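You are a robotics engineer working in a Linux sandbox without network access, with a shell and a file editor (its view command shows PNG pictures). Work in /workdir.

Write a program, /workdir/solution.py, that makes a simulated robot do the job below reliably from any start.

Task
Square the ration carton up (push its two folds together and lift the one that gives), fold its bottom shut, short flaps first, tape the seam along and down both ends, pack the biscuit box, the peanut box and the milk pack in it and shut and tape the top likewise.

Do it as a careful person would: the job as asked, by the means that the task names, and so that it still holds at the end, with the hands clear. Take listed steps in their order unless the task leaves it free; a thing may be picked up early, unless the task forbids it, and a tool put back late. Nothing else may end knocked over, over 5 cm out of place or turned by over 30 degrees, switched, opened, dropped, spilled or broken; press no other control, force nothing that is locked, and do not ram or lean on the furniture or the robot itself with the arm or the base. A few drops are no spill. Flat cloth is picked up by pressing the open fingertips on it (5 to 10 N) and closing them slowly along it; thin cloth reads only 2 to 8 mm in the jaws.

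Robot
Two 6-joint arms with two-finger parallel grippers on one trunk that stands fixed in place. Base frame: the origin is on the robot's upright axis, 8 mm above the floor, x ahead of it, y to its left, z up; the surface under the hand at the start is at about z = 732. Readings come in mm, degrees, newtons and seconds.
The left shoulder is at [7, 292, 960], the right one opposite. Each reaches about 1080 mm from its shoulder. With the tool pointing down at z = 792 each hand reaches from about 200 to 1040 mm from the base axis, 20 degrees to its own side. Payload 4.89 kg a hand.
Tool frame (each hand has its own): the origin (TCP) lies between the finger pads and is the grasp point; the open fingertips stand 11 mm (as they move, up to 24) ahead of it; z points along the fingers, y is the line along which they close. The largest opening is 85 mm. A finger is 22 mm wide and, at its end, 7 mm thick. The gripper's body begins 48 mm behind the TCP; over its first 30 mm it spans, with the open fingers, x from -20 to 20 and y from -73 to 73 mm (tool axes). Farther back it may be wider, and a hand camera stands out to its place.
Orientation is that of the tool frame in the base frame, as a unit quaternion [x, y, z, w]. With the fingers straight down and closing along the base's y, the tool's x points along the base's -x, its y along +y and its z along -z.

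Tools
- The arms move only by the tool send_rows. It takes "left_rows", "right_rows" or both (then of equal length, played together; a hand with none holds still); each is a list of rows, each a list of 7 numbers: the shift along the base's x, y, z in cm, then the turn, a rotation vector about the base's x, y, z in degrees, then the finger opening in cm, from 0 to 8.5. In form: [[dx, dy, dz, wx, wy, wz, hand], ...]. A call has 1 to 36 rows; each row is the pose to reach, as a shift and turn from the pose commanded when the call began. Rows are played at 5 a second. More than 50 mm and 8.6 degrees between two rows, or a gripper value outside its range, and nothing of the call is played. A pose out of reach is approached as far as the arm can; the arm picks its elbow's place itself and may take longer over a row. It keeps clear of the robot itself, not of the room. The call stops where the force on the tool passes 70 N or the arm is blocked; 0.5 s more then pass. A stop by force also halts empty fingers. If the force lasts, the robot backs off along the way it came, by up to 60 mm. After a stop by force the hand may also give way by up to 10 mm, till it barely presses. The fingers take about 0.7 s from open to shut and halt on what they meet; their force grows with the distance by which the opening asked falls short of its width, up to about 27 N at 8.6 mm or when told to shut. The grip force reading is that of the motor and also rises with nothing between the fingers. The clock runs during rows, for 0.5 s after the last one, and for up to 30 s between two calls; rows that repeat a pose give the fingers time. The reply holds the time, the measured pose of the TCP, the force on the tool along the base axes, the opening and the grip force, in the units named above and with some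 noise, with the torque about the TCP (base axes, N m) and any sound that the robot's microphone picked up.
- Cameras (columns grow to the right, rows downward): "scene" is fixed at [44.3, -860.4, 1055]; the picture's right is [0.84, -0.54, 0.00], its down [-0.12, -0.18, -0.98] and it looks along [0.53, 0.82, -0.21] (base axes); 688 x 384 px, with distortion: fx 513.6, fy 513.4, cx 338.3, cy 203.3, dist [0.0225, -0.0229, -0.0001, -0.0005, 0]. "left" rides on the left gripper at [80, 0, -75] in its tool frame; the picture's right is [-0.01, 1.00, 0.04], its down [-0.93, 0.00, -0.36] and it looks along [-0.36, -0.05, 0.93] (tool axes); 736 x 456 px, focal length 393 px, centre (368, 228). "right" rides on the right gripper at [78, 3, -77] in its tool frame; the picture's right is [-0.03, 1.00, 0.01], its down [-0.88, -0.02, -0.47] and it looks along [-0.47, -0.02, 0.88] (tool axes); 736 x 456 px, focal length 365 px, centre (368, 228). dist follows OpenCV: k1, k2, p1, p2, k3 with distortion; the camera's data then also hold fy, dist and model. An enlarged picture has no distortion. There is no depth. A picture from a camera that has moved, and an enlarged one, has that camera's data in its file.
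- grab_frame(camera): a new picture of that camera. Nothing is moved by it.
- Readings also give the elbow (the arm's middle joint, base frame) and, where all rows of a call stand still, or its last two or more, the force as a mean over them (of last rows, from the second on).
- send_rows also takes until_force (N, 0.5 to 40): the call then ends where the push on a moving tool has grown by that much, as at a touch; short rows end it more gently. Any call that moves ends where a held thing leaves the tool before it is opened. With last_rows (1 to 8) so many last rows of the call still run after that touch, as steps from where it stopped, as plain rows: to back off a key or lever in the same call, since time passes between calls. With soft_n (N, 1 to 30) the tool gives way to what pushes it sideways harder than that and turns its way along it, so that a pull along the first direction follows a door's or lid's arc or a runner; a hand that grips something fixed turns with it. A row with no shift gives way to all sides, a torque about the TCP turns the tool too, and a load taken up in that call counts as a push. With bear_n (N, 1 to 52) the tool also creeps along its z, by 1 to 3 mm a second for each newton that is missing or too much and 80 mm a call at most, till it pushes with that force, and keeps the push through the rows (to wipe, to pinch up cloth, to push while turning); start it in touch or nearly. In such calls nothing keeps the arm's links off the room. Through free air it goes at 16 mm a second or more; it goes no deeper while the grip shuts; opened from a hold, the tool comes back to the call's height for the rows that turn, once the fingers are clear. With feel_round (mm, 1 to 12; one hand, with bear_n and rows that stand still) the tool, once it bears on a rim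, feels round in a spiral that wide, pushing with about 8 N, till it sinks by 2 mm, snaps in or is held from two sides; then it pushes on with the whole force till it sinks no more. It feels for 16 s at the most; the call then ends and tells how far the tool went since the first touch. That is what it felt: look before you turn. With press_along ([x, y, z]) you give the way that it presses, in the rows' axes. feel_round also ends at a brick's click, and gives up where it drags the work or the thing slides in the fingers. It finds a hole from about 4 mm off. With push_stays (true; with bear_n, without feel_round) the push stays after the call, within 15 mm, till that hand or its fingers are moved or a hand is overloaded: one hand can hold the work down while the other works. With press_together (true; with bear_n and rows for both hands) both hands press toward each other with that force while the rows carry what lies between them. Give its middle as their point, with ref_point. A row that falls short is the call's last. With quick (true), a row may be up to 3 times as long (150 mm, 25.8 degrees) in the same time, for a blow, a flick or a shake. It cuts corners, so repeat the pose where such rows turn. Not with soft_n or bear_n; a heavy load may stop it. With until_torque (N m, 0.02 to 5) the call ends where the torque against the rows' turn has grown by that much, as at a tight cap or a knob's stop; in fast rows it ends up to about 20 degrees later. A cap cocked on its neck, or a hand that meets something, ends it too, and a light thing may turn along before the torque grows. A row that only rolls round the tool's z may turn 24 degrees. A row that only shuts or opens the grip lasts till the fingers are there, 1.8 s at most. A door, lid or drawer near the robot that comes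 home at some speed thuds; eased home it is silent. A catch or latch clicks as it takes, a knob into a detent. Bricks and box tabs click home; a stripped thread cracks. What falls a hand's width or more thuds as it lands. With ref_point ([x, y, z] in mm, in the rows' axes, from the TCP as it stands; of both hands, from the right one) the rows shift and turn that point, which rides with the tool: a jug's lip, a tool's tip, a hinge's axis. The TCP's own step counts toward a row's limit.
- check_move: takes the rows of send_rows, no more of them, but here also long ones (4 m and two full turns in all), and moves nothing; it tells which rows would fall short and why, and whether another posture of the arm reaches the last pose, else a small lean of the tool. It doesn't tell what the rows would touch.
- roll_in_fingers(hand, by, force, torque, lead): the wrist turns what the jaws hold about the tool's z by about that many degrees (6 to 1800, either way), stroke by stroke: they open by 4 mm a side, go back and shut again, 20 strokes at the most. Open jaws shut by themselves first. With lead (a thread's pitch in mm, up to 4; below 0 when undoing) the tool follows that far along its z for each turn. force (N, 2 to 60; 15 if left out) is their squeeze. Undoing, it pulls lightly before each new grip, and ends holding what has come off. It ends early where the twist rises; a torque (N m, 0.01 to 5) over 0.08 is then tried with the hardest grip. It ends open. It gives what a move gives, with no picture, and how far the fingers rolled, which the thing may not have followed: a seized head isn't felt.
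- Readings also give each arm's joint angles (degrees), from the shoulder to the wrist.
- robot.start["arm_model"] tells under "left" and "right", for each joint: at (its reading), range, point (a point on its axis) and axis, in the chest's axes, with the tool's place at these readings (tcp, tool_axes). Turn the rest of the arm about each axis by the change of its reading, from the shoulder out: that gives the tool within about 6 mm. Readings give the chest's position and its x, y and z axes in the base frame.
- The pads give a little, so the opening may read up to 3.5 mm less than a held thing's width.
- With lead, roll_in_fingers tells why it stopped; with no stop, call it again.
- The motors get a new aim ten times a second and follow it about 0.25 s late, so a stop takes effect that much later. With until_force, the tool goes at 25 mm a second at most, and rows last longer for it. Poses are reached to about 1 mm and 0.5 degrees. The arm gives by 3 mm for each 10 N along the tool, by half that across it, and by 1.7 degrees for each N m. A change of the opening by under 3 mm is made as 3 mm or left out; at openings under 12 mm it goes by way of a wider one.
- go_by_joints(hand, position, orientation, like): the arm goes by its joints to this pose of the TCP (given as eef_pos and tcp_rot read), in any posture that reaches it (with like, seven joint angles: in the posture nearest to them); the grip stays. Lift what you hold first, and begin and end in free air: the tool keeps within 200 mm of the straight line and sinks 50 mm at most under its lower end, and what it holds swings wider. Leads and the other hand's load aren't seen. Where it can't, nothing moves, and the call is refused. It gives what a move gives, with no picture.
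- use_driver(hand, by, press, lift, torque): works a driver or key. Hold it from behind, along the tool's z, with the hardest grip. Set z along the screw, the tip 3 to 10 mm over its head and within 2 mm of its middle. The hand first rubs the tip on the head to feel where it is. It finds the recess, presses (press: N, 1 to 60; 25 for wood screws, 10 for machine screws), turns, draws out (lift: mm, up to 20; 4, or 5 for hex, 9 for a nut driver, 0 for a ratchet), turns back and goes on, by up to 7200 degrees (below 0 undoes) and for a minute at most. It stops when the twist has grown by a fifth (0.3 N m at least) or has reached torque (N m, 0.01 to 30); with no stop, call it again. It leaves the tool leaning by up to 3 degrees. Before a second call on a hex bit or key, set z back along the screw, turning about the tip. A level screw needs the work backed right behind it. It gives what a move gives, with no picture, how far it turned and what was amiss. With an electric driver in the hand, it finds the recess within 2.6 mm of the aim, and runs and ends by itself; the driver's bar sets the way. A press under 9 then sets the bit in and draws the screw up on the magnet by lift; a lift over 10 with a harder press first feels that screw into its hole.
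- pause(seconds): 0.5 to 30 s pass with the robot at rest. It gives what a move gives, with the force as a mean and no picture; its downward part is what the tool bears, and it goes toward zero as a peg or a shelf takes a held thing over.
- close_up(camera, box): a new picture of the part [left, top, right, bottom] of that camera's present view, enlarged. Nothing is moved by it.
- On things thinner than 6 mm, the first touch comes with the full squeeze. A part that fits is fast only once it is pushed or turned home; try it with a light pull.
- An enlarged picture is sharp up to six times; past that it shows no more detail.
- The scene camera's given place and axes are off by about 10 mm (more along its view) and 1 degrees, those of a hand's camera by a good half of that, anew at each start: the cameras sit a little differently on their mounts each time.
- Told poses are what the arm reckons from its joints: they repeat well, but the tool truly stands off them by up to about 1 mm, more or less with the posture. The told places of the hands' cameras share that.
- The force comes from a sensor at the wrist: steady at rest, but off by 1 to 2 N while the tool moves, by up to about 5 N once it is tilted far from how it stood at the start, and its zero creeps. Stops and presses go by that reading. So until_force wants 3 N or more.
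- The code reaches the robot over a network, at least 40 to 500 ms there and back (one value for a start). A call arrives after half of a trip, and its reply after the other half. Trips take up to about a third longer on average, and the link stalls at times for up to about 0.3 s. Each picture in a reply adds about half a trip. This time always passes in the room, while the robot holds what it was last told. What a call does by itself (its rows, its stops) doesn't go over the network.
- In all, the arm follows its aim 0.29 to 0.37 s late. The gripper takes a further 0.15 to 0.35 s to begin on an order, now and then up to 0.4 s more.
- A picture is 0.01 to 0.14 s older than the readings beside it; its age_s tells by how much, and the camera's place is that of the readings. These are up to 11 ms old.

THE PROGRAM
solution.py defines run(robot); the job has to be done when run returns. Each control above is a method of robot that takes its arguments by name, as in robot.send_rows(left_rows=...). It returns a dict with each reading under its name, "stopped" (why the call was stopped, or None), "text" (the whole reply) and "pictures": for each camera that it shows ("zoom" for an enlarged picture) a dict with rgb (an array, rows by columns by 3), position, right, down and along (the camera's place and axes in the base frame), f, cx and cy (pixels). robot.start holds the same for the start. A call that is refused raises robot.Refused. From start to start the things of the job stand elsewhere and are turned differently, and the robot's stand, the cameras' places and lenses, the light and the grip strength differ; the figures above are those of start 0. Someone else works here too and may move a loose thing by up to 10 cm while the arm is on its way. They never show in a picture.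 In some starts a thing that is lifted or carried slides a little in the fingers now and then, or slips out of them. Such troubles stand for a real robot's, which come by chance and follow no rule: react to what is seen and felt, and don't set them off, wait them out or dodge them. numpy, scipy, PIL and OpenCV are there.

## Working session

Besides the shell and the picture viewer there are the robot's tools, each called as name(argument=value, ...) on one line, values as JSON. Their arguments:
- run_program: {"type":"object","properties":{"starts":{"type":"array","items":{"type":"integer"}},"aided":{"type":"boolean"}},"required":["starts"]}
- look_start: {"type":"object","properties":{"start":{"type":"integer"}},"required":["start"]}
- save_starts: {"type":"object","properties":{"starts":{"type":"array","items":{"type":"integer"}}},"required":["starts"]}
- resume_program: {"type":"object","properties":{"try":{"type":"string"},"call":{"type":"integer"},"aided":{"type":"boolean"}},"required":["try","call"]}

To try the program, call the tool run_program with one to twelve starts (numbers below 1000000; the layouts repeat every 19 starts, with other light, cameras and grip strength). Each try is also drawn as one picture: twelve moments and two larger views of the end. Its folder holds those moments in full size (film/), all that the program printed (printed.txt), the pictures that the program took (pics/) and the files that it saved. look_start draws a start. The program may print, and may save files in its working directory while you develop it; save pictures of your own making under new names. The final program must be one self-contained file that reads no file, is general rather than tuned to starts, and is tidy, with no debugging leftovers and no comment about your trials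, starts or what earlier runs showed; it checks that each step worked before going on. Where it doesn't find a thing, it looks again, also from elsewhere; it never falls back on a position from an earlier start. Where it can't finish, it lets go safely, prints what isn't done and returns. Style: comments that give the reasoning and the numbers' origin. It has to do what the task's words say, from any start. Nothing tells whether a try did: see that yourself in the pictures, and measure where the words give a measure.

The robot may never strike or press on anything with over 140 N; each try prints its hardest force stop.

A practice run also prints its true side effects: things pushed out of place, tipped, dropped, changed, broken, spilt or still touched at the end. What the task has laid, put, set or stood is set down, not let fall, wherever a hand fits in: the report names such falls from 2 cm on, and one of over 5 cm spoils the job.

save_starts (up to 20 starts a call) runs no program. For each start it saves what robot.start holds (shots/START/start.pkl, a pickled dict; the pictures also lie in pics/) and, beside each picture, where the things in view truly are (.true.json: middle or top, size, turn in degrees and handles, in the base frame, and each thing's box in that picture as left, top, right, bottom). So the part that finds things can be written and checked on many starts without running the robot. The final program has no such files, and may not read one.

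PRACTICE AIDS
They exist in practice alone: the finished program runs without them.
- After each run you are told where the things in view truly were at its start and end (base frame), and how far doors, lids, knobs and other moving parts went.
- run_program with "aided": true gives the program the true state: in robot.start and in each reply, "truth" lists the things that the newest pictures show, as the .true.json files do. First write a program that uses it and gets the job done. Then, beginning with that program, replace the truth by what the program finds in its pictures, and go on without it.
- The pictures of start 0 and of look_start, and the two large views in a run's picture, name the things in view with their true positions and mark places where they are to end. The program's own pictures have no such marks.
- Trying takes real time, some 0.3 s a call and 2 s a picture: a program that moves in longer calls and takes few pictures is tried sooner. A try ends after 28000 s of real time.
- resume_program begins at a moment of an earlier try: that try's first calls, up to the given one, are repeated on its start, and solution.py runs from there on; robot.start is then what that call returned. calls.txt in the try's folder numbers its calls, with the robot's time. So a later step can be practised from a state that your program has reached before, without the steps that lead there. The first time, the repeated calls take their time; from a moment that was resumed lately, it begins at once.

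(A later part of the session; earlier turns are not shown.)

```bash
cd /workdir && wc -l src/*.py && cat src/a_geo.py
```

```text
  240 src/a_geo.py
  181 src/b_paths.py
  264 src/c_plan.py
  350 src/d_vision.py
  189 src/e_hands.py
  181 src/f_scene.py
  441 src/g_job.py
 1846 total
"""Erect, tape, pack and close the ration carton.

Lengths are in mm, angles in degrees, forces in N. A pose is a 4 x 4 matrix in the base frame
unless said otherwise. The file has five parts: geometry and a model of the arms, the hands'
paths for each step, the planner that picks places where those paths fit, vision, and the job.
"""
import contextlib
import itertools

import cv2
import numpy as np
from scipy import ndimage
from scipy.optimize import least_squares
from scipy.spatial import ConvexHull
from scipy.spatial.transform import Rotation

# ------------------------------------------------------------------------------------- geometry

X, Y, Z = np.eye(3)
HANDS = ("left", "right")
inv = np.linalg.inv
norm = np.linalg.norm


class Trouble(Exception):
    """A step did not come out as it should."""


def sind(angle):
    return np.sin(np.radians(angle))


def cosd(angle):
    return np.cos(np.radians(angle))


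def wrap(angle, period=360):
    return (angle + period / 2) % period - period / 2


def shift(x=0.0, y=0.0, z=0.0):
    pose = np.eye(4)
    pose[:3, 3] = x, y, z
    return pose


def turn(axis, angle=1.0):
    pose = np.eye(4)
    pose[:3, :3] = cv2.Rodrigues(np.radians(np.asarray(axis, float) * angle))[0]
    return pose


def place(x, y, z, yaw):
    return shift(x, y, z) @ turn(Z, yaw)


def yaw_of(pose):
    return np.degrees(np.arctan2(pose[1, 0], pose[0, 0]))


def apply(pose, points):
    """Points carried by one pose or by each of many."""
    return np.asarray(points, float) @ np.swapaxes(pose[..., :3, :3], -1, -2) + pose[..., None, :3, 3]


def difference(a, b):
    """Shift and rotation vector, in base axes, that lead from pose a to pose b."""
    return b[:3, 3] - a[:3, 3], Rotation.from_matrix(b[:3, :3] @ a[:3, :3].T).as_rotvec(degrees=True)


def blend(a, b, part):
    step, spin = difference(a, b)
    pose = turn(spin, part) @ a
    pose[:3, 3] = a[:3, 3] + part * step
    return pose


def refine(path, mm, degrees):
    """Fill in a path of pose tuples so that no step is longer than given; the first is left out."""
    fine = []
    for here, there in zip(path, path[1:]):
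        sizes = [max(norm(s) / mm, norm(r) / degrees) for s, r in map(difference, here, there)]
        count = max(1, int(np.ceil(max(sizes) - 1e-6)))
        fine += [[blend(a, b, (k + 1) / count) for a, b in zip(here, there)] for k in range(count)]
    return fine


def past_corner(a, b):
    return np.hypot(np.maximum(a, 0), np.maximum(b, 0)) + np.minimum(np.maximum(a, b), 0)


class Block:
    """A cuboid of that size standing on the origin of its pose; its upright edges may be rounded."""

    def __init__(self, pose, size, rounding=0.0):
        self.pose, self.size, self.rounding = pose, np.asarray(size, float), rounding

    def distance(self, points):
        x, y, z = np.moveaxis(abs((points - self.pose[:3, 3]) @ self.pose[:3, :3] - self.size * Z / 2) - self.size / 2, -1, 0)
        return past_corner(past_corner(x + self.rounding, y + self.rounding) - self.rounding, z)

    def corners(self):
        return apply(self.pose, self.size * list(itertools.product((-.5, .5), (-.5, .5), (0, 1))))


# ----------------------------------------------------------------------------------- the things

# The carton is a standard slotted case; the creases hinge at the board's inner face.
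LENGTH, WIDTH, HEIGHT, BOARD, FLAP = 210.0, 140.0, 114.5, 3.5, 71.0
END, SIDE = LENGTH / 2 + BOARD, WIDTH / 2 + BOARD       # from its middle to the walls' outer faces
CREASE = 55.5                                           # from its middle to a long flap's crease
SHORT_DROP = 4.0                                        # the short flaps hinge that much lower
SPAN = CREASE + FLAP                                    # from its middle to the open flaps' edges
RIM_INVERTED, RIM_UPRIGHT = SPAN + CREASE, HEIGHT / 2 + CREASE      # upper creases over the table
# The flat's frame lies under the middle of its lower long wall, x toward the fold that gives,
# y toward the top flaps. A standing carton's frame lies under its middle, x along the seam.
FLAT_MIDDLE = shift(WIDTH / 2)
FLAT_SIZE = (LENGTH + WIDTH, 2 * SPAN, 11.0)

# The tape gun's frame: on the side plate that it lies on, x toward the nose.
ROLL, ROLL_RADIUS, HUB_RADIUS, ROLL_TOP = (36.0, 9.5), 54.5, 38.0, 54.0
ROLLER, ROLLER_RADIUS, TAPE_WIDTH = (141.0, -50.0, 28.0), 12.5, 48.0
HANDLE, HANDLE_SIZE = shift(-87, -18, 13), (127.0, 21.0, 30.0)
GUN_BALLS = np.array([[36, 9, 28, 58], [95, -22, 28, 34], [135, -44, 28, 29], [-132, -18, 28, 22]], float)

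# The leaflet is an A3 sheet on a stand; its frame lies under the middle of its lower edge, x to its back.
LEAFLET_WIDTH, LEAFLET_HEIGHT, LEAFLET_LEAN = 420.0, 297.0, 27.0


def gun_blocks(pose):
    return [Block(pose @ shift(*ROLL), (110, 110, 58), 55), Block(pose @ place(108, -26, 0, -35), (104, 56, 54), 20),
            Block(pose @ HANDLE, HANDLE_SIZE)]


def leaflet_blocks(pose):
    return [Block(pose @ turn(Y, LEAFLET_LEAN) @ shift(60), (120, LEAFLET_WIDTH, LEAFLET_HEIGHT))]


def outline(length, width, z=0.0, count=6):
    """Points round a level rectangle."""
    ring = np.array([[1, 1], [-1, 1], [-1, -1], [1, -1], [1, 1]]) * [length / 2, width / 2]
    points = np.concatenate([np.linspace(a, b, count, endpoint=False) for a, b in zip(ring, ring[1:])])
    return np.c_[points, np.full(len(points), z)]


# ------------------------------------------------------------------------------------- the arms

# Link lengths and places are those of robot.start["arm_model"]; the radii wrap the visible shells.
UPPER_ARM, FOREARM, WRIST_SIDE, WRIST_LINK, WRIST_TO_TCP = 425.0, 392.0, 134.0, 100.0, 242.0
ARM_BASE = {"left": np.array([60.0, 420.0, 960.0]), "right": np.array([60.0, -420.0, 960.0])}
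UPPER_BALLS, FORE_BALLS, ARM_BALLS = 8, 19, 27          # where each part ends in an arm's list of balls
OPEN, SHUT = 85.0, 0.0
PAD = 11.0                                              # half a finger's width


def tip_ahead(opening):
    """How far the fingertips stand ahead of the TCP; the linkage draws them back as it opens."""
    return np.interp(opening, (0, 22, 45, 65, 85), (24.2, 24, 22, 18, 11))


def hand_balls(opening):
    """Gripper, camera and plug block as balls (x, y, z, radius) in the tool's frame."""
    wide = opening / OPEN
    jaw = [(opening / 2 + 2, tip_ahead(opening) - 8, 9), (opening / 2 + 6, -6, 12),
           (20 + 37 * wide, -32, 18), (42 + 13 * wide, -62, 20)]
    body = [(0, 0, -75, 30), (0, 0, -120, 40), (0, 0, -165, 40), (79, 0, -92, 20), (-38, 0, -97, 24)]
    return np.array([(0, s * y, z, r) for y, z, r in jaw for s in (1, -1)] + body, float)


def ball_gap(a, a_radii, b, b_radii):
    square = (a * a).sum(2)[:, :, None] + (b * b).sum(2)[:, None] - 2 * a @ b.transpose(0, 2, 1)
    return (np.sqrt(np.maximum(square, 0)) - a_radii[:, None] - b_radii).min((1, 2))


def arm_balls(hand, poses, tool):
    """Solve the elbow-up posture along one path or several. Returns, for one pose after the other, the balls of
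    arm and tool and what is left to the joints' ends and to the robot's own body, a degree counting as 3 mm."""
    def dot(a, b):
        return (a * b).sum(1)

    side, base = (1 if hand == "left" else -1), ARM_BASE[hand]
    length, poses = poses.shape[-3], poses.reshape(-1, 4, 4)
    x, z = poses[:, :3, 0], poses[:, :3, 2]
    wrist = poses[:, :3, 3] - WRIST_TO_TCP * z
    out = wrist - base
    pan = np.arctan2(out[:, 1], out[:, 0]) + side * np.arcsin(np.minimum(1, WRIST_SIDE / norm(out[:, :2], axis=1)))
    ahead = np.stack([np.cos(pan), np.sin(pan), 0 * pan], 1)
    across = np.cross(Z, ahead)
    link = np.cross(z, across)
    link /= norm(link, axis=1, keepdims=True) + 1e-9
    knuckle = wrist - WRIST_LINK * link
    far, high = dot(knuckle - base, ahead), knuckle[:, 2] - base[2]
    stretch = np.hypot(far, high)
    bend = np.arccos(np.clip((stretch ** 2 - UPPER_ARM ** 2 - FOREARM ** 2) / (2 * UPPER_ARM * FOREARM), -1, 1))
    lift = np.arctan2(far, high) - np.arctan2(FOREARM * np.sin(bend), UPPER_ARM + FOREARM * np.cos(bend))
    elbow = base + UPPER_ARM * (ahead * np.sin(lift)[:, None] + Z * np.cos(lift)[:, None])
    pitch = np.degrees(lift + bend + np.arctan2(link[:, 2], dot(link, ahead)))
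    swing = np.degrees(np.arccos(abs(dot(z, across)).clip(0, 1)))
    roll = np.degrees(np.unwrap(np.arctan2(dot(x, np.cross(link, z)), -dot(x, link)).reshape(-1, length))).ravel()

    inner, cuff = -side * 138 * across, knuckle + side * 127 * across
    links = [(base + inner, elbow + inner, 55, 8), (elbow + inner / 2, elbow, 55, 2), (elbow, cuff, 42, 9),
             (cuff, knuckle, 44, 4), (knuckle, wrist, 44, 3), (wrist - 45 * z, wrist, 42, 1)]
    balls = np.concatenate([np.linspace(a, b, n, axis=1) for a, b, _, n in links] + [apply(poses, tool[:, :3])], 1)
    radii = np.concatenate([[r] * n for _, _, r, n in links] + [tool[:, 3]])

    # The body: a mast behind the middle, the bench under both arms, and the arm's own foot.
    mast = norm(balls[..., :2] - (-20, 0), axis=2) - 35
    bench = np.maximum(balls[..., 0] - 175, balls[..., 2] - 800)
    foot = np.maximum(norm(balls[..., :2] - base[:2], axis=2) - 75, balls[..., 2] - 1030)
    foot[:, :FORE_BALLS] = np.inf
    spare = [800 - stretch, stretch - 152, 3 * (swing - 18), 3 * (172 - abs(roll)), 3 * (165 - abs(pitch - 103)),
             (np.minimum.reduce([mast, bench, foot]) - radii).min(1),
             ball_gap(balls[:, :UPPER_BALLS], radii[:UPPER_BALLS], balls[:, ARM_BALLS:], radii[ARM_BALLS:])]
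    return balls, radii, spare


def gaps(poses, tools, blocks, table, moving=HANDS):
    """Every gap that matters, in mm, at each posture of one path or several: to the joints' ends, the robot itself
    and the things. poses and tools are dicts by hand; a hand that is not moving only counts as being in the other's way."""
    spare, arms = [], []
    for hand in poses:
        balls, radii, own = arm_balls(hand, np.asarray(poses[hand]), tools[hand])
        arms.append((balls, radii))
        if hand in moving:
            low, low_radii = balls[:, FORE_BALLS - 3:], radii[FORE_BALLS - 3:]
            spare += own + [(balls[:, :ARM_BALLS, 2] - radii[:ARM_BALLS]).min(1) - table]
            spare += [(block.distance(low) - low_radii).min(1) for block in blocks]
    if len(arms) == 2:
        (a, ra), (b, rb) = arms
        # The controller keeps about 20 mm round the links; the two grippers may come closer.
        ra, rb = (r + 15 * (np.arange(len(r)) < ARM_BALLS) for r in (ra, rb))
        spare.append(ball_gap(a, ra, b, rb))
    return np.array(spare)


def clearance(poses, *others):
    """The least of the gaps at each posture."""
    return gaps(poses, *others).min(0).reshape(np.shape(next(iter(poses.values())))[:-2])
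```

```bash
cd /workdir && cat src/b_paths.py
```

```text
# ------------------------------------------------------------------------------------ the paths
# Each path is a list of (left pose, right pose) in the frame of the flat or of the standing carton.

def finger(x, y, z, azimuth, tilt, opening=SHUT, edge=-PAD):
    """The pose with one edge of the fingertips at a point. The camera faces that azimuth and the wrist
    leans toward it, so edge -PAD leads in a push and edge +PAD is the lowest."""
    return place(x, y, z, azimuth) @ turn(Y, tilt) @ turn(X, 180) @ shift(-edge, 0, -tip_ahead(opening))


def mirrored(pose):
    """The right hand's pose, and the left one's opposite it."""
    return [turn(Z, 180) @ pose, pose]


def drag_grip(axis, tilt):
    """Two fingertips on the flat, far enough apart to turn it against the table's friction."""
    return FLAT_MIDDLE @ turn(Z, axis) @ np.array(mirrored(finger(100, 0, 2 * BOARD, 0, tilt, edge=PAD)))


def fold_grip(push, height=0.0):
    """The fingers' edges at the flat's two folds. Flat faces would clamp both layers and lock it; an
    edge low on the fold that stays and one high on the fold that gives make it buckle open."""
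    return [finger(-LENGTH / 2 + push, 0, 3 + height, 180, 6), finger(LENGTH / 2 + WIDTH - push, 0, 9 + height, 0, 15)]


def opened_to(angle):
    """The fingers in both folds with the short walls at that angle. The push that starts the opening
    fades out; past square the lower fold rises too, so that the hands stay apart."""
    push = np.interp(angle, (5, 10, 20, 30, 50, 90), (9, 7, 4, 2, 0, -1))
    low_tilt, high_tilt = np.interp(angle, (55, 88), (6, 27)), np.interp(angle, (45, 85), (15, 30))
    rock = max(np.degrees((2 * PAD * sind(low_tilt) - 2.3) / LENGTH), angle - 88)
    pivot = np.array([LENGTH / 2, 0, 3.3])
    low = pivot + LENGTH * (Z * sind(rock) - X * cosd(rock))
    high = pivot + WIDTH * (X * cosd(angle - rock) + Z * sind(angle - rock))
    inward = push * (high - low) / norm(high - low)
    return [finger(*(low + inward), 180, low_tilt), finger(*(high - inward), 0, high_tilt)]


def off_folds():
    """Straight out of the folds: back along the arc the fingers would drag the carton with them."""
    return [[finger(-118, 0, 12, 180, 27), finger(125, 0, 150, 0, 30)],
            [finger(-135, 0, 30, 180, 30), finger(150, 0, 155, 0, 30)],
            [finger(-140, 0, 130, 180, 30), finger(150, 0, 190, 0, 30)]]


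SQUEEZE_OPENING = 70.0      # four fingertips that far apart carry the carton's weight without twisting


def quarter_turn(half, profile, way, lean, tilt):
    """Squeeze two opposite walls, half from the middle along x, and roll the carton by 90 degrees about x
    in that way (1 or -1). profile holds its corners (y, z) round the walls' middle; lean shifts the
    wrists' sweep. Returns the parts: approach, squeeze, carry, set down, let go."""
    def hands(angle, gap, air):
        height = max(-(y * sind(way * angle) + z * cosd(way * angle)) for y, z in profile) + air
        frame = shift(z=height) @ turn(X, way * (angle - 45) + lean)
        return [frame @ pose for pose in mirrored(finger(half + gap, 0, 0, 0, tilt, SQUEEZE_OPENING))]

    grip = -4                                           # the arms' give makes about 12 N of this
    return ([hands(0, 25, 70), hands(0, 22, 0)], [hands(0, grip, 0)],
            [hands(angle, grip, 14) for angle in range(0, 91, 10)], [hands(90, grip, 0.5)],
            [hands(90, 6, 0.5), hands(90, 22, 3), hands(90, 30, 70)])


TUBE_PROFILE = list(itertools.product((-SPAN, SPAN), (-SIDE, SIDE)))


def turn_over_parts(second, way, lean, tilt):
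    """One of the two quarter turns, end over end and held by the long walls, that bring the top up."""
    lying = itertools.product((way * SPAN, -way * HEIGHT / 2), (-END, END))
    inverted = itertools.product((-END, END), (-SPAN, HEIGHT / 2))
    return [turn(Z, 90) @ np.array(part) for part in quarter_turn(SIDE, list(lying if second else inverted), way, lean, tilt)]


def flap_pinch(rim, azimuth, roll, tilt):
    """One hand's grip on the upright flap at that azimuth."""
    out = (SIDE if azimuth % 180 else END) - BOARD / 2
    return turn(Z, azimuth) @ finger(out, 0, rim + FLAP - 30, roll, tilt, edge=0)


def on_flap(wall, crease, angle, tilt):
    """A finger pushing the flap at +x inward to that angle from upright. On a flap that leans outward
    it follows the free edge; after that it bears 55 mm from the crease, for a light push."""
    radius, hinge = 55, wall - BOARD / 2
    if angle < 0:
        return finger(hinge + 2 - FLAP * sind(angle), 0, crease + FLAP * cosd(angle) + radius - FLAP, 0, tilt)
    edge = -PAD
    if angle + tilt > 90:       # now the finger's other edge bears; it slides outward to keep clear of the wall
        edge, radius = PAD, np.interp(angle, (100, 145), (radius - 2 * PAD, 48))
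    return finger(hinge - radius * sind(angle) + BOARD / 2 * cosd(angle), 0,
                  crease + radius * cosd(angle) + BOARD / 2 * sind(angle), 0, min(tilt, 166 - angle), edge=edge)


def short_flaps_at(rim, angle, swap, left_tilt, right_tilt):
    return [turn(Z, azimuth + 180 * swap) @ on_flap(END, rim - SHORT_DROP, angle, tilt)
            for azimuth, tilt in ((180, left_tilt), (0, right_tilt))]


def long_flaps_at(rim, angle, tilt):
    return mirrored(turn(Z, 90) @ on_flap(SIDE, rim, angle, tilt))


def spread_at(angle, tilt):
    """Both long top flaps pushed outward from inside."""
    radius = 58
    return mirrored(finger(0, SIDE - BOARD / 2 + radius * sind(angle) - BOARD / 2 * cosd(angle),
                           RIM_UPRIGHT + radius * cosd(angle) + BOARD / 2 * sind(angle), 90, tilt, edge=PAD))


def goods_grip(size, azimuth, pitch, offset):
    """The tool's pose in the frame of a box or pack. The wrist pitches away from the camera, so that
    camera and plug block both fit between the carton's long walls; a tall pack is taken a little deeper."""
    return turn(Z, azimuth) @ shift(offset, 0, size[2] - (8 if size[2] > 60 else -1)) @ turn(Y, -pitch) @ turn(X, 180)


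SLOTS = {"biscuit box": 1, "peanut box": -1, "milk pack": 0}     # the tall pack goes in last, between the boxes
OVER = (100.0, 75.0)        # how far over its grip a hand waits: for the goods, and for the gun


def goods_slot(end, azimuth):
    """Where a thing is let go in the carton: in the middle (end 0), or crosswise at an end (1 or -1). The
    knuckles keep the tool 70 mm from an end wall, so there it leans inward and the box is set down on an edge."""
    lean = 13 * end
    return shift(55 * end, 0, BOARD + abs(end) * (SHORT_DROP + 5)) @ turn(Y, -lean) @ turn(Z, azimuth)


def top_of(rim):
    """Height of the shut long flaps' outer face."""
    return rim + 2.5


def straddle(rim, along, azimuth, tilt, depth=0.0):
    """The open left hand with one finger on each long flap."""
    return finger(along, 0, top_of(rim) - depth, azimuth, tilt, OPEN, PAD)


def steady(rim, along, tilt, depth=0.0):
    """The open left hand on its own flap, beside the tape, to hold the carton against the roller."""
    return finger(along, -50, top_of(rim) - depth, -90, tilt, OPEN, PAD)


def gun_grip(slant):
    """The tool's pose in the gun's frame: across the handle, the wrist slanted toward the butt. The grip
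    is as near to the heavy roll as the fingers, and the camera behind the butt, allow."""
    return shift(np.interp(slant, (30, 45), (-48, -61)), HANDLE[1, 3], ROLLER[2]) @ turn(Y, 180 - slant) @ shift(z=-12)


def gun_at(along, height, elevation):
    """The upright gun with its roller's axis over the seam. It runs toward +x and its handle rises
    from there by the elevation."""
    return shift(along, 0, height) @ turn(Y, 180 - elevation) @ turn(X, -90) @ shift(*np.negative(ROLLER))


TAB = 56.0                  # how far down each end wall the roller goes; the leaflet shows about half way
AT_WALL = END + ROLLER_RADIUS
BLADE_CLEAR, CUT = 44.0, 53.0   # elevations: the blade just clears the last wall, and it bites
HANDOVER = -20.0            # where the roller waits, with enough tape down to hold both flaps
ON_SEAM, ON_END = 8.0, 7.0  # the tape sticks from about 4 N on, and a moving sensor is off by up to 2 N


def gun_on(end, height, elevation, force):
    """Where to send the gun for its roller to bear on the far (-1) or the near (1) end wall. The roller is on
    a long lever: it gives by 2 mm a newton across the gun and by 0.25 along it. From about 6 N on the
    fingers yield too, which takes up any error in the wall's place."""
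    normal, axis = np.array([end, 0]), np.array([cosd(elevation), sind(elevation)])
    give = force * (2 * normal - 1.75 * (normal @ axis) * axis)
    return gun_at(*((end * AT_WALL, height) - give), elevation)


def tape_start(rim, elevation):
    """The gun's way from over the seam to the foot of the strip."""
    top = top_of(rim)
    return [gun_at(HANDOVER - 10, top + 70, elevation), gun_at(HANDOVER - 10, top + 24, elevation),
            gun_at(-AT_WALL - 14, top + 28, elevation), gun_at(-AT_WALL - 14, top - TAB, elevation)]


def tape_end(rim):
    """The gun's way off the carton after the cut."""
    top = top_of(rim)
    return [gun_at(AT_WALL + 16, top - TAB + 4, CUT), gun_at(AT_WALL + 16, top + 20, 62), gun_at(AT_WALL, top + 70, 75)]
```

```bash
cd /workdir && cat src/c_plan.py
```

```text
# ---------------------------------------------------------------------------------- the planner

ENOUGH = 35.0               # more room than this is no better


def footprint(length, width, z, count=12):
    """An outline with enough points inside it that none of the goods fits between them."""
    return np.vstack([outline(part * length, part * width, z, int(count * part ** 2) + 1) for part in (1, 0.7, 0.4, 0.1)])


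CARTON_FOOT = footprint(2 * END, 2 * SIDE, 16)


def tool_with(opening, load=None, balls=None):
    """A hand's balls, with those of a load whose pose in the tool's frame is given."""
    if load is None:
        return hand_balls(opening)
    return np.vstack([hand_balls(opening), np.c_[apply(load, balls[:, :3]), balls[:, 3]]])


class Step:
    """The ways to do one step, the preferred values of each option first. path(*option) gives a few
    key postures."""

    def __init__(self, path, choices, tools):
        self.options = list(itertools.product(*choices))
        self.cost = np.array([sum(ranks) for ranks in itertools.product(*(range(len(c)) for c in choices))])
        self.paths = np.array([path(*option) for option in self.options])
        self.tools = tools

    def best(self, frame, blocks):
        """The room that the best way leaves with the work at that frame, and that way."""
        poses = frame @ self.paths
        room = clearance({hand: poses[:, :, k] for k, hand in enumerate(self.tools)}, self.tools, blocks, frame[2, 3])
        room = np.minimum(room.min(1), ENOUGH)
        pick = np.argmax(room - self.cost)
        return room[pick], self.options[pick]


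def both(opening):
    return {hand: hand_balls(opening) for hand in HANDS}


def erecting_steps(order):
    """order is 1 where the fold that gives lies at the right hand, else -1."""
    def squaring(aside):
        return shift(y=aside) @ np.array([fold_grip(-9), opened_to(50), opened_to(90), opened_to(135), *off_folds()])[:, ::order]

    def standing_up(lean, tilt):
        return np.concatenate(quarter_turn(END, TUBE_PROFILE, -1, lean, tilt))[[1, 3, 7, 12, 15, 16], ::order]

    return {"square": Step(squaring, [(0, 15, -15, 30, -30)], both(SHUT)),
            "stand": Step(standing_up, [(0, 10, -10, 20, -20), (35, 45)], both(SQUEEZE_OPENING))}


def closing_steps():
    rims = (RIM_INVERTED, RIM_UPRIGHT)

    def short(*option):
        return [shift(z=air) @ np.array(short_flaps_at(rim, angle, *option))
                for rim in rims for angle, air in ((-15, 40), (90, 0), (130, 0))]

    def long(tilt):
        return [long_flaps_at(RIM_INVERTED, -20, tilt), long_flaps_at(RIM_INVERTED, 90, tilt),
                long_flaps_at(RIM_UPRIGHT, -75, tilt), long_flaps_at(RIM_UPRIGHT, 90, tilt)]

    def over(*option):
        return np.concatenate([np.concatenate(turn_over_parts(k, *option))[[0, 1, 4, 7, 10, 12, 15, 16]] for k in (0, 1)])

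    return {"over": Step(over, [(1, -1), (0, 12, -12, 24, -24), (33, 45)], both(SQUEEZE_OPENING)),
            "short": Step(short, [(0, 1), (15, 28, 2, -10), (15, 28, 2, -10)], both(SHUT)),
            "long": Step(long, [(24, 34)], both(SHUT)),
            "spread": Step(lambda tilt: [spread_at(-25, tilt), spread_at(90, tilt)], [(12, 20, 28)], both(SHUT))}


def taping_steps(slant):
    grip = gun_grip(slant)
    tools = {"left": hand_balls(OPEN), "right": tool_with(HANDLE_SIZE[1], inv(grip), GUN_BALLS)}

    def first(along, azimuth, tilt, elevation):
        return [[straddle(rim, along, azimuth, tilt), gun @ grip] for rim in (RIM_INVERTED, RIM_UPRIGHT)
                for gun in tape_start(rim, elevation)[2:] + [gun_at(HANDOVER, top_of(rim) + 12, elevation)]]

    def second(along, tilt, elevation):
        return [[steady(rim, along, tilt), gun @ grip] for rim in (RIM_INVERTED, RIM_UPRIGHT)
                for gun in (gun_at(AT_WALL, rim, elevation), gun_at(AT_WALL, rim - TAB, elevation), tape_end(rim)[0])]

    return {"tape end": Step(second, [(-40, -10), (35, 20, 45), (38, 41, BLADE_CLEAR)], tools),
            "tape start": Step(first, [(80, 55), (0, -20, -35), (28, 18, 36), (86, 81, 91)], tools)}


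class Slide:
    """The way to slide a thing with that rim over the table: straight, or round a corner."""
    DETOURS = np.array(list(itertools.product((0, -20, 20, -45, 45), (0, -20, 20, -45, 45), (0.5, 0.15))))

    def __init__(self, start, rim, period):
        self.start, self.rim, self.period = start, rim, period

    def best(self, frame, blocks):
        """As for a step; the way is a list of poses. Gliding past a thing takes a quarter of the room
        that working beside it does."""
        first = np.array([*self.start[:2, 3], yaw_of(self.start)])
        change = np.array([*(frame - self.start)[:2, 3], wrap(yaw_of(frame) - first[2], self.period)])
        if abs(change).max() < 1:
            return ENOUGH, []
        vias = first + self.DETOURS[:, 2:] * change + self.DETOURS * (1, 1, 0)
        ways = np.hstack([np.linspace(first, vias, 6, axis=1)[:, 1:], np.linspace(vias, first + change, 8, axis=1)[:, 1:]])
        x, y, yaw = np.moveaxis(ways[..., None], 2, 0)
        flat = x + 1j * y + np.exp(1j * np.radians(yaw)) * (self.rim @ (1, 1j, 0))
        points = np.stack([flat.real, flat.imag, 0 * flat.real + frame[2, 3] + self.rim[:, 2]], -1)
        room = np.minimum(4 * np.min([block.distance(points).min((1, 2)) for block in blocks], 0), ENOUGH)
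        pick = np.argmax(room - norm(self.DETOURS[:, :2], axis=1) / 15)
        return room[pick], [place(x, y, frame[2, 3], yaw) for x, y, yaw in (first, vias[pick], first + change)]


class Bench:
    """What is known of the table: its height, and that it reaches under all that was found on it."""

    def __init__(self, height, points):
        self.height = height
        self.sides = ConvexHull(np.asarray(points)[:, :2]).equations

    def room(self, points):
        """Enough where all the points are on the table, and fast less where they may hang over."""
        return ENOUGH - 3 * max(0, (points[:, :2] @ self.sides[:, :2].T + self.sides[:, 2]).max())


def room_among(blocks, points):
    return min(block.distance(points).min() for block in blocks)


def choose(candidates, steps, blocks):
    """Of (frame, cost, room for the carton) pick the one whose tightest step has the most room for its cost.
    Returns that room, the frame and the way to do each step."""
    best, worth, names = (-np.inf, None, None), -np.inf, list(steps)
    for frame, cost, room in sorted(candidates, key=lambda c: c[1] - c[2]):
        ways = {}
        for name in list(names):
            if room - cost <= worth:
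                break
            spare, ways[name] = steps[name].best(frame, blocks)
            room = min(room, spare)
            if room - cost <= worth and name != "slide":    # this step will likely rule out the next one too
                names.insert(0, names.pop(names.index(name)))
        if room - cost > worth:
            best, worth = (room, frame, ways), room - cost
    return best


def plan_erecting(bench, flat, order, blocks):
    """Where to square the carton and stand it up: where it lies, or after a short drag."""
    middle, rim = flat @ FLAT_MIDDLE, apply(FLAT_MIDDLE, footprint(*FLAT_SIZE, count=20))
    candidates = [(flat, 0, ENOUGH)]
    for dx, dy, off in itertools.product(range(-100, 201, 20), range(-120, 121, 20), range(-30, 31, 10)):
        there = place(middle[0, 3] + dx, middle[1, 3] + dy, bench.height, off - 90 * order) @ inv(FLAT_MIDDLE)
        # The flaps may hang over the table's edge; the wall that the carton will rest on may not.
        room = min(bench.room(apply(there, np.vstack([outline(LENGTH, 2 * SIDE), (LENGTH / 2 + WIDTH, 0, 0)]))),
                   4 * room_among(blocks, apply(there, rim)))
        if room > 10:
            candidates.append((there, 6 + np.hypot(dx, dy) / 50 + abs(wrap(yaw_of(there) - yaw_of(flat))) / 30, room))
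    return choose(candidates, {**erecting_steps(order), "slide": Slide(flat, rim, 360)}, blocks)


def gun_lift(gun, slant):
    """The right hand's poses over the lying gun's handle and on it."""
    grip = gun @ gun_grip(slant)
    return [shift(z=OVER[1]) @ grip, grip]


def gun_raising(gun, grip, blocks):
    """The right hand's path that stands the gun on its nose, as steeply as there is room for. Held level
    in the air, the heavy roll would twist the handle between the pads."""
    nose = shift(ROLLER[0] + ROLLER_RADIUS)
    path = np.array([gun @ nose @ shift(z=angle / 8) @ turn(Y, angle) @ inv(nose) @ grip for angle in range(0, 81, 8)])
    room = np.minimum(*clearance({"right": [path, shift(z=40) @ path]}, {"right": hand_balls(HANDLE_SIZE[1])}, blocks, gun[2, 3]))
    count = max(1, np.argmin(np.append(room >= min(room[0], 12), False)))
    return [*path[:count], shift(z=40) @ path[count - 1]]


def plan_work(bench, carton, gun, blocks):
    """One place and turn of the carton at which it can be shut, taped and turned over, and
    the slant of the grip on the gun. A steep slant gives the pads the longest hold on the handle."""
    rim, candidates = CARTON_FOOT, []
    for x, y, yaw in itertools.product(range(360, 841, 24), range(-360, 61, 24), range(160, 261, 10)):
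        there = place(x, y, bench.height, yaw)
        room = bench.room(apply(there, rim))
        if room > 0:            # its flaps swing out as it turns over
            room = min(room, room_among(blocks, apply(there, np.vstack([footprint(2 * SPAN, 2 * SIDE, 16), outline(340, 2 * SIDE, 150)]))))
        if room > 0:
            candidates.append((there, norm(there[:3, 3] - carton[:3, 3]) / 80, room))
    steps, best = {**closing_steps(), "slide": Slide(carton, rim, 180)}, (-np.inf, None, None, None)
    for slant in (45, 30, 15, 0):
        reach = 10 + clearance({"right": gun_lift(gun, slant)}, {"right": hand_balls(50)}, [], bench.height).min()
        if reach > best[0] and best[0] < 10:
            room, frame, ways = choose(candidates, {**taping_steps(slant), **steps}, blocks)
            if min(room, reach) > best[0] + 2:
                best = (min(room, reach), frame, ways, slant)
    return best


def plan_drag(route, blocks):
    """The two hands' grip, in the flat's frame, for sliding it along a route."""
    moves = inv(route[0]) @ np.array(route)
    step = Step(lambda *option: moves[:, None] @ drag_grip(*option), [(0, 25, -25, 180, 155, 205, 50, -50), (25, 35)], both(SHUT))
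    return drag_grip(*step.best(route[0], blocks)[1])


def best_hand(path, choices, opening, frame, blocks):
    """Which hand does a step alone, the other one being parked: the room, the hand and the way."""
    results = []
    for hand in HANDS:
        step = Step(lambda *option: np.array(path(*option))[:, None], choices, {hand: hand_balls(opening)})
        room, way = step.best(frame, blocks)
        results.append((room, hand, way))
    return max(results, key=lambda result: result[0] + 5 * (result[1] == "left"))


def plan_pinch(route, rim, blocks):
    """The hand and its grip on a flap for sliding the standing carton along a route. At the top, only
    the short flaps stay upright."""
    moves = inv(route[0]) @ np.array([pose for pose, in refine([[pose] for pose in route[:1] + route], 60, 20)])
    flaps = (90, 270, 0, 180) if rim == RIM_INVERTED else (0, 180)
    _, hand, way = best_hand(lambda *option: moves @ flap_pinch(rim, *option), [flaps, (90, -90), (0, 25, -25)],
                             40, route[0], blocks)
    return hand, flap_pinch(rim, *way)


def plan_packing(thing, end, carton, blocks):
    """For one of the goods: the room, the hand, its grip in the thing's frame and its pose in the carton."""
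    def in_carton(azimuth, pitch, offset, side):
        return goods_slot(end, side - azimuth) @ goods_grip(thing.size, azimuth, pitch, offset)

    def path(*option):
        taking, placing = inv(carton) @ thing.pose @ goods_grip(thing.size, *option[:3]), in_carton(*option)
        return [taking, shift(z=60) @ taking, shift(z=130) @ taking, shift(z=215) @ placing]

    choices = [(0, 180), (14,), (8,)] if thing.size[2] < 60 else [(0, 180, 90, 270), (0, 15, 28), (0,)]
    room, hand, way = best_hand(path, choices + [(90, -90)], np.median(thing.size) + 8, carton, blocks)
    return room, hand, goods_grip(thing.size, *way[:3]), in_carton(*way)


class Picking:
    """The step of taking one of the goods from beside the opened carton."""

    def __init__(self, thing, end):
        self.thing, self.end = thing, end

    def best(self, frame, blocks):
        # Low neighbours are as near wherever the carton stands, so they do not count here.
        tall = [block for block in blocks if block.size[2] > 60 and block is not self.thing]
        return plan_packing(self.thing, self.end, frame, tall + [Block(frame, (2 * END, 2 * SIDE + 112, 170))])[0], None


def plan_filling(bench, carton, goods, blocks):
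    """The route, if any is needed, to where the gripper can get at all the goods beside the opened carton."""
    candidates = [(carton, 0, ENOUGH)]
    for dx, dy in itertools.product(range(-80, 81, 40), range(-160, 161, 40)):
        there = shift(dx, dy) @ carton
        candidates.append((there, 12 + np.hypot(dx, dy) / 20, bench.room(apply(there, CARTON_FOOT))))
    steps = {"slide": Slide(carton, CARTON_FOOT, 360), "spread": closing_steps()["spread"],
             **{end: Picking(thing, end) for thing, end in goods}}
    return choose(candidates, steps, blocks)[2]["slide"]
```

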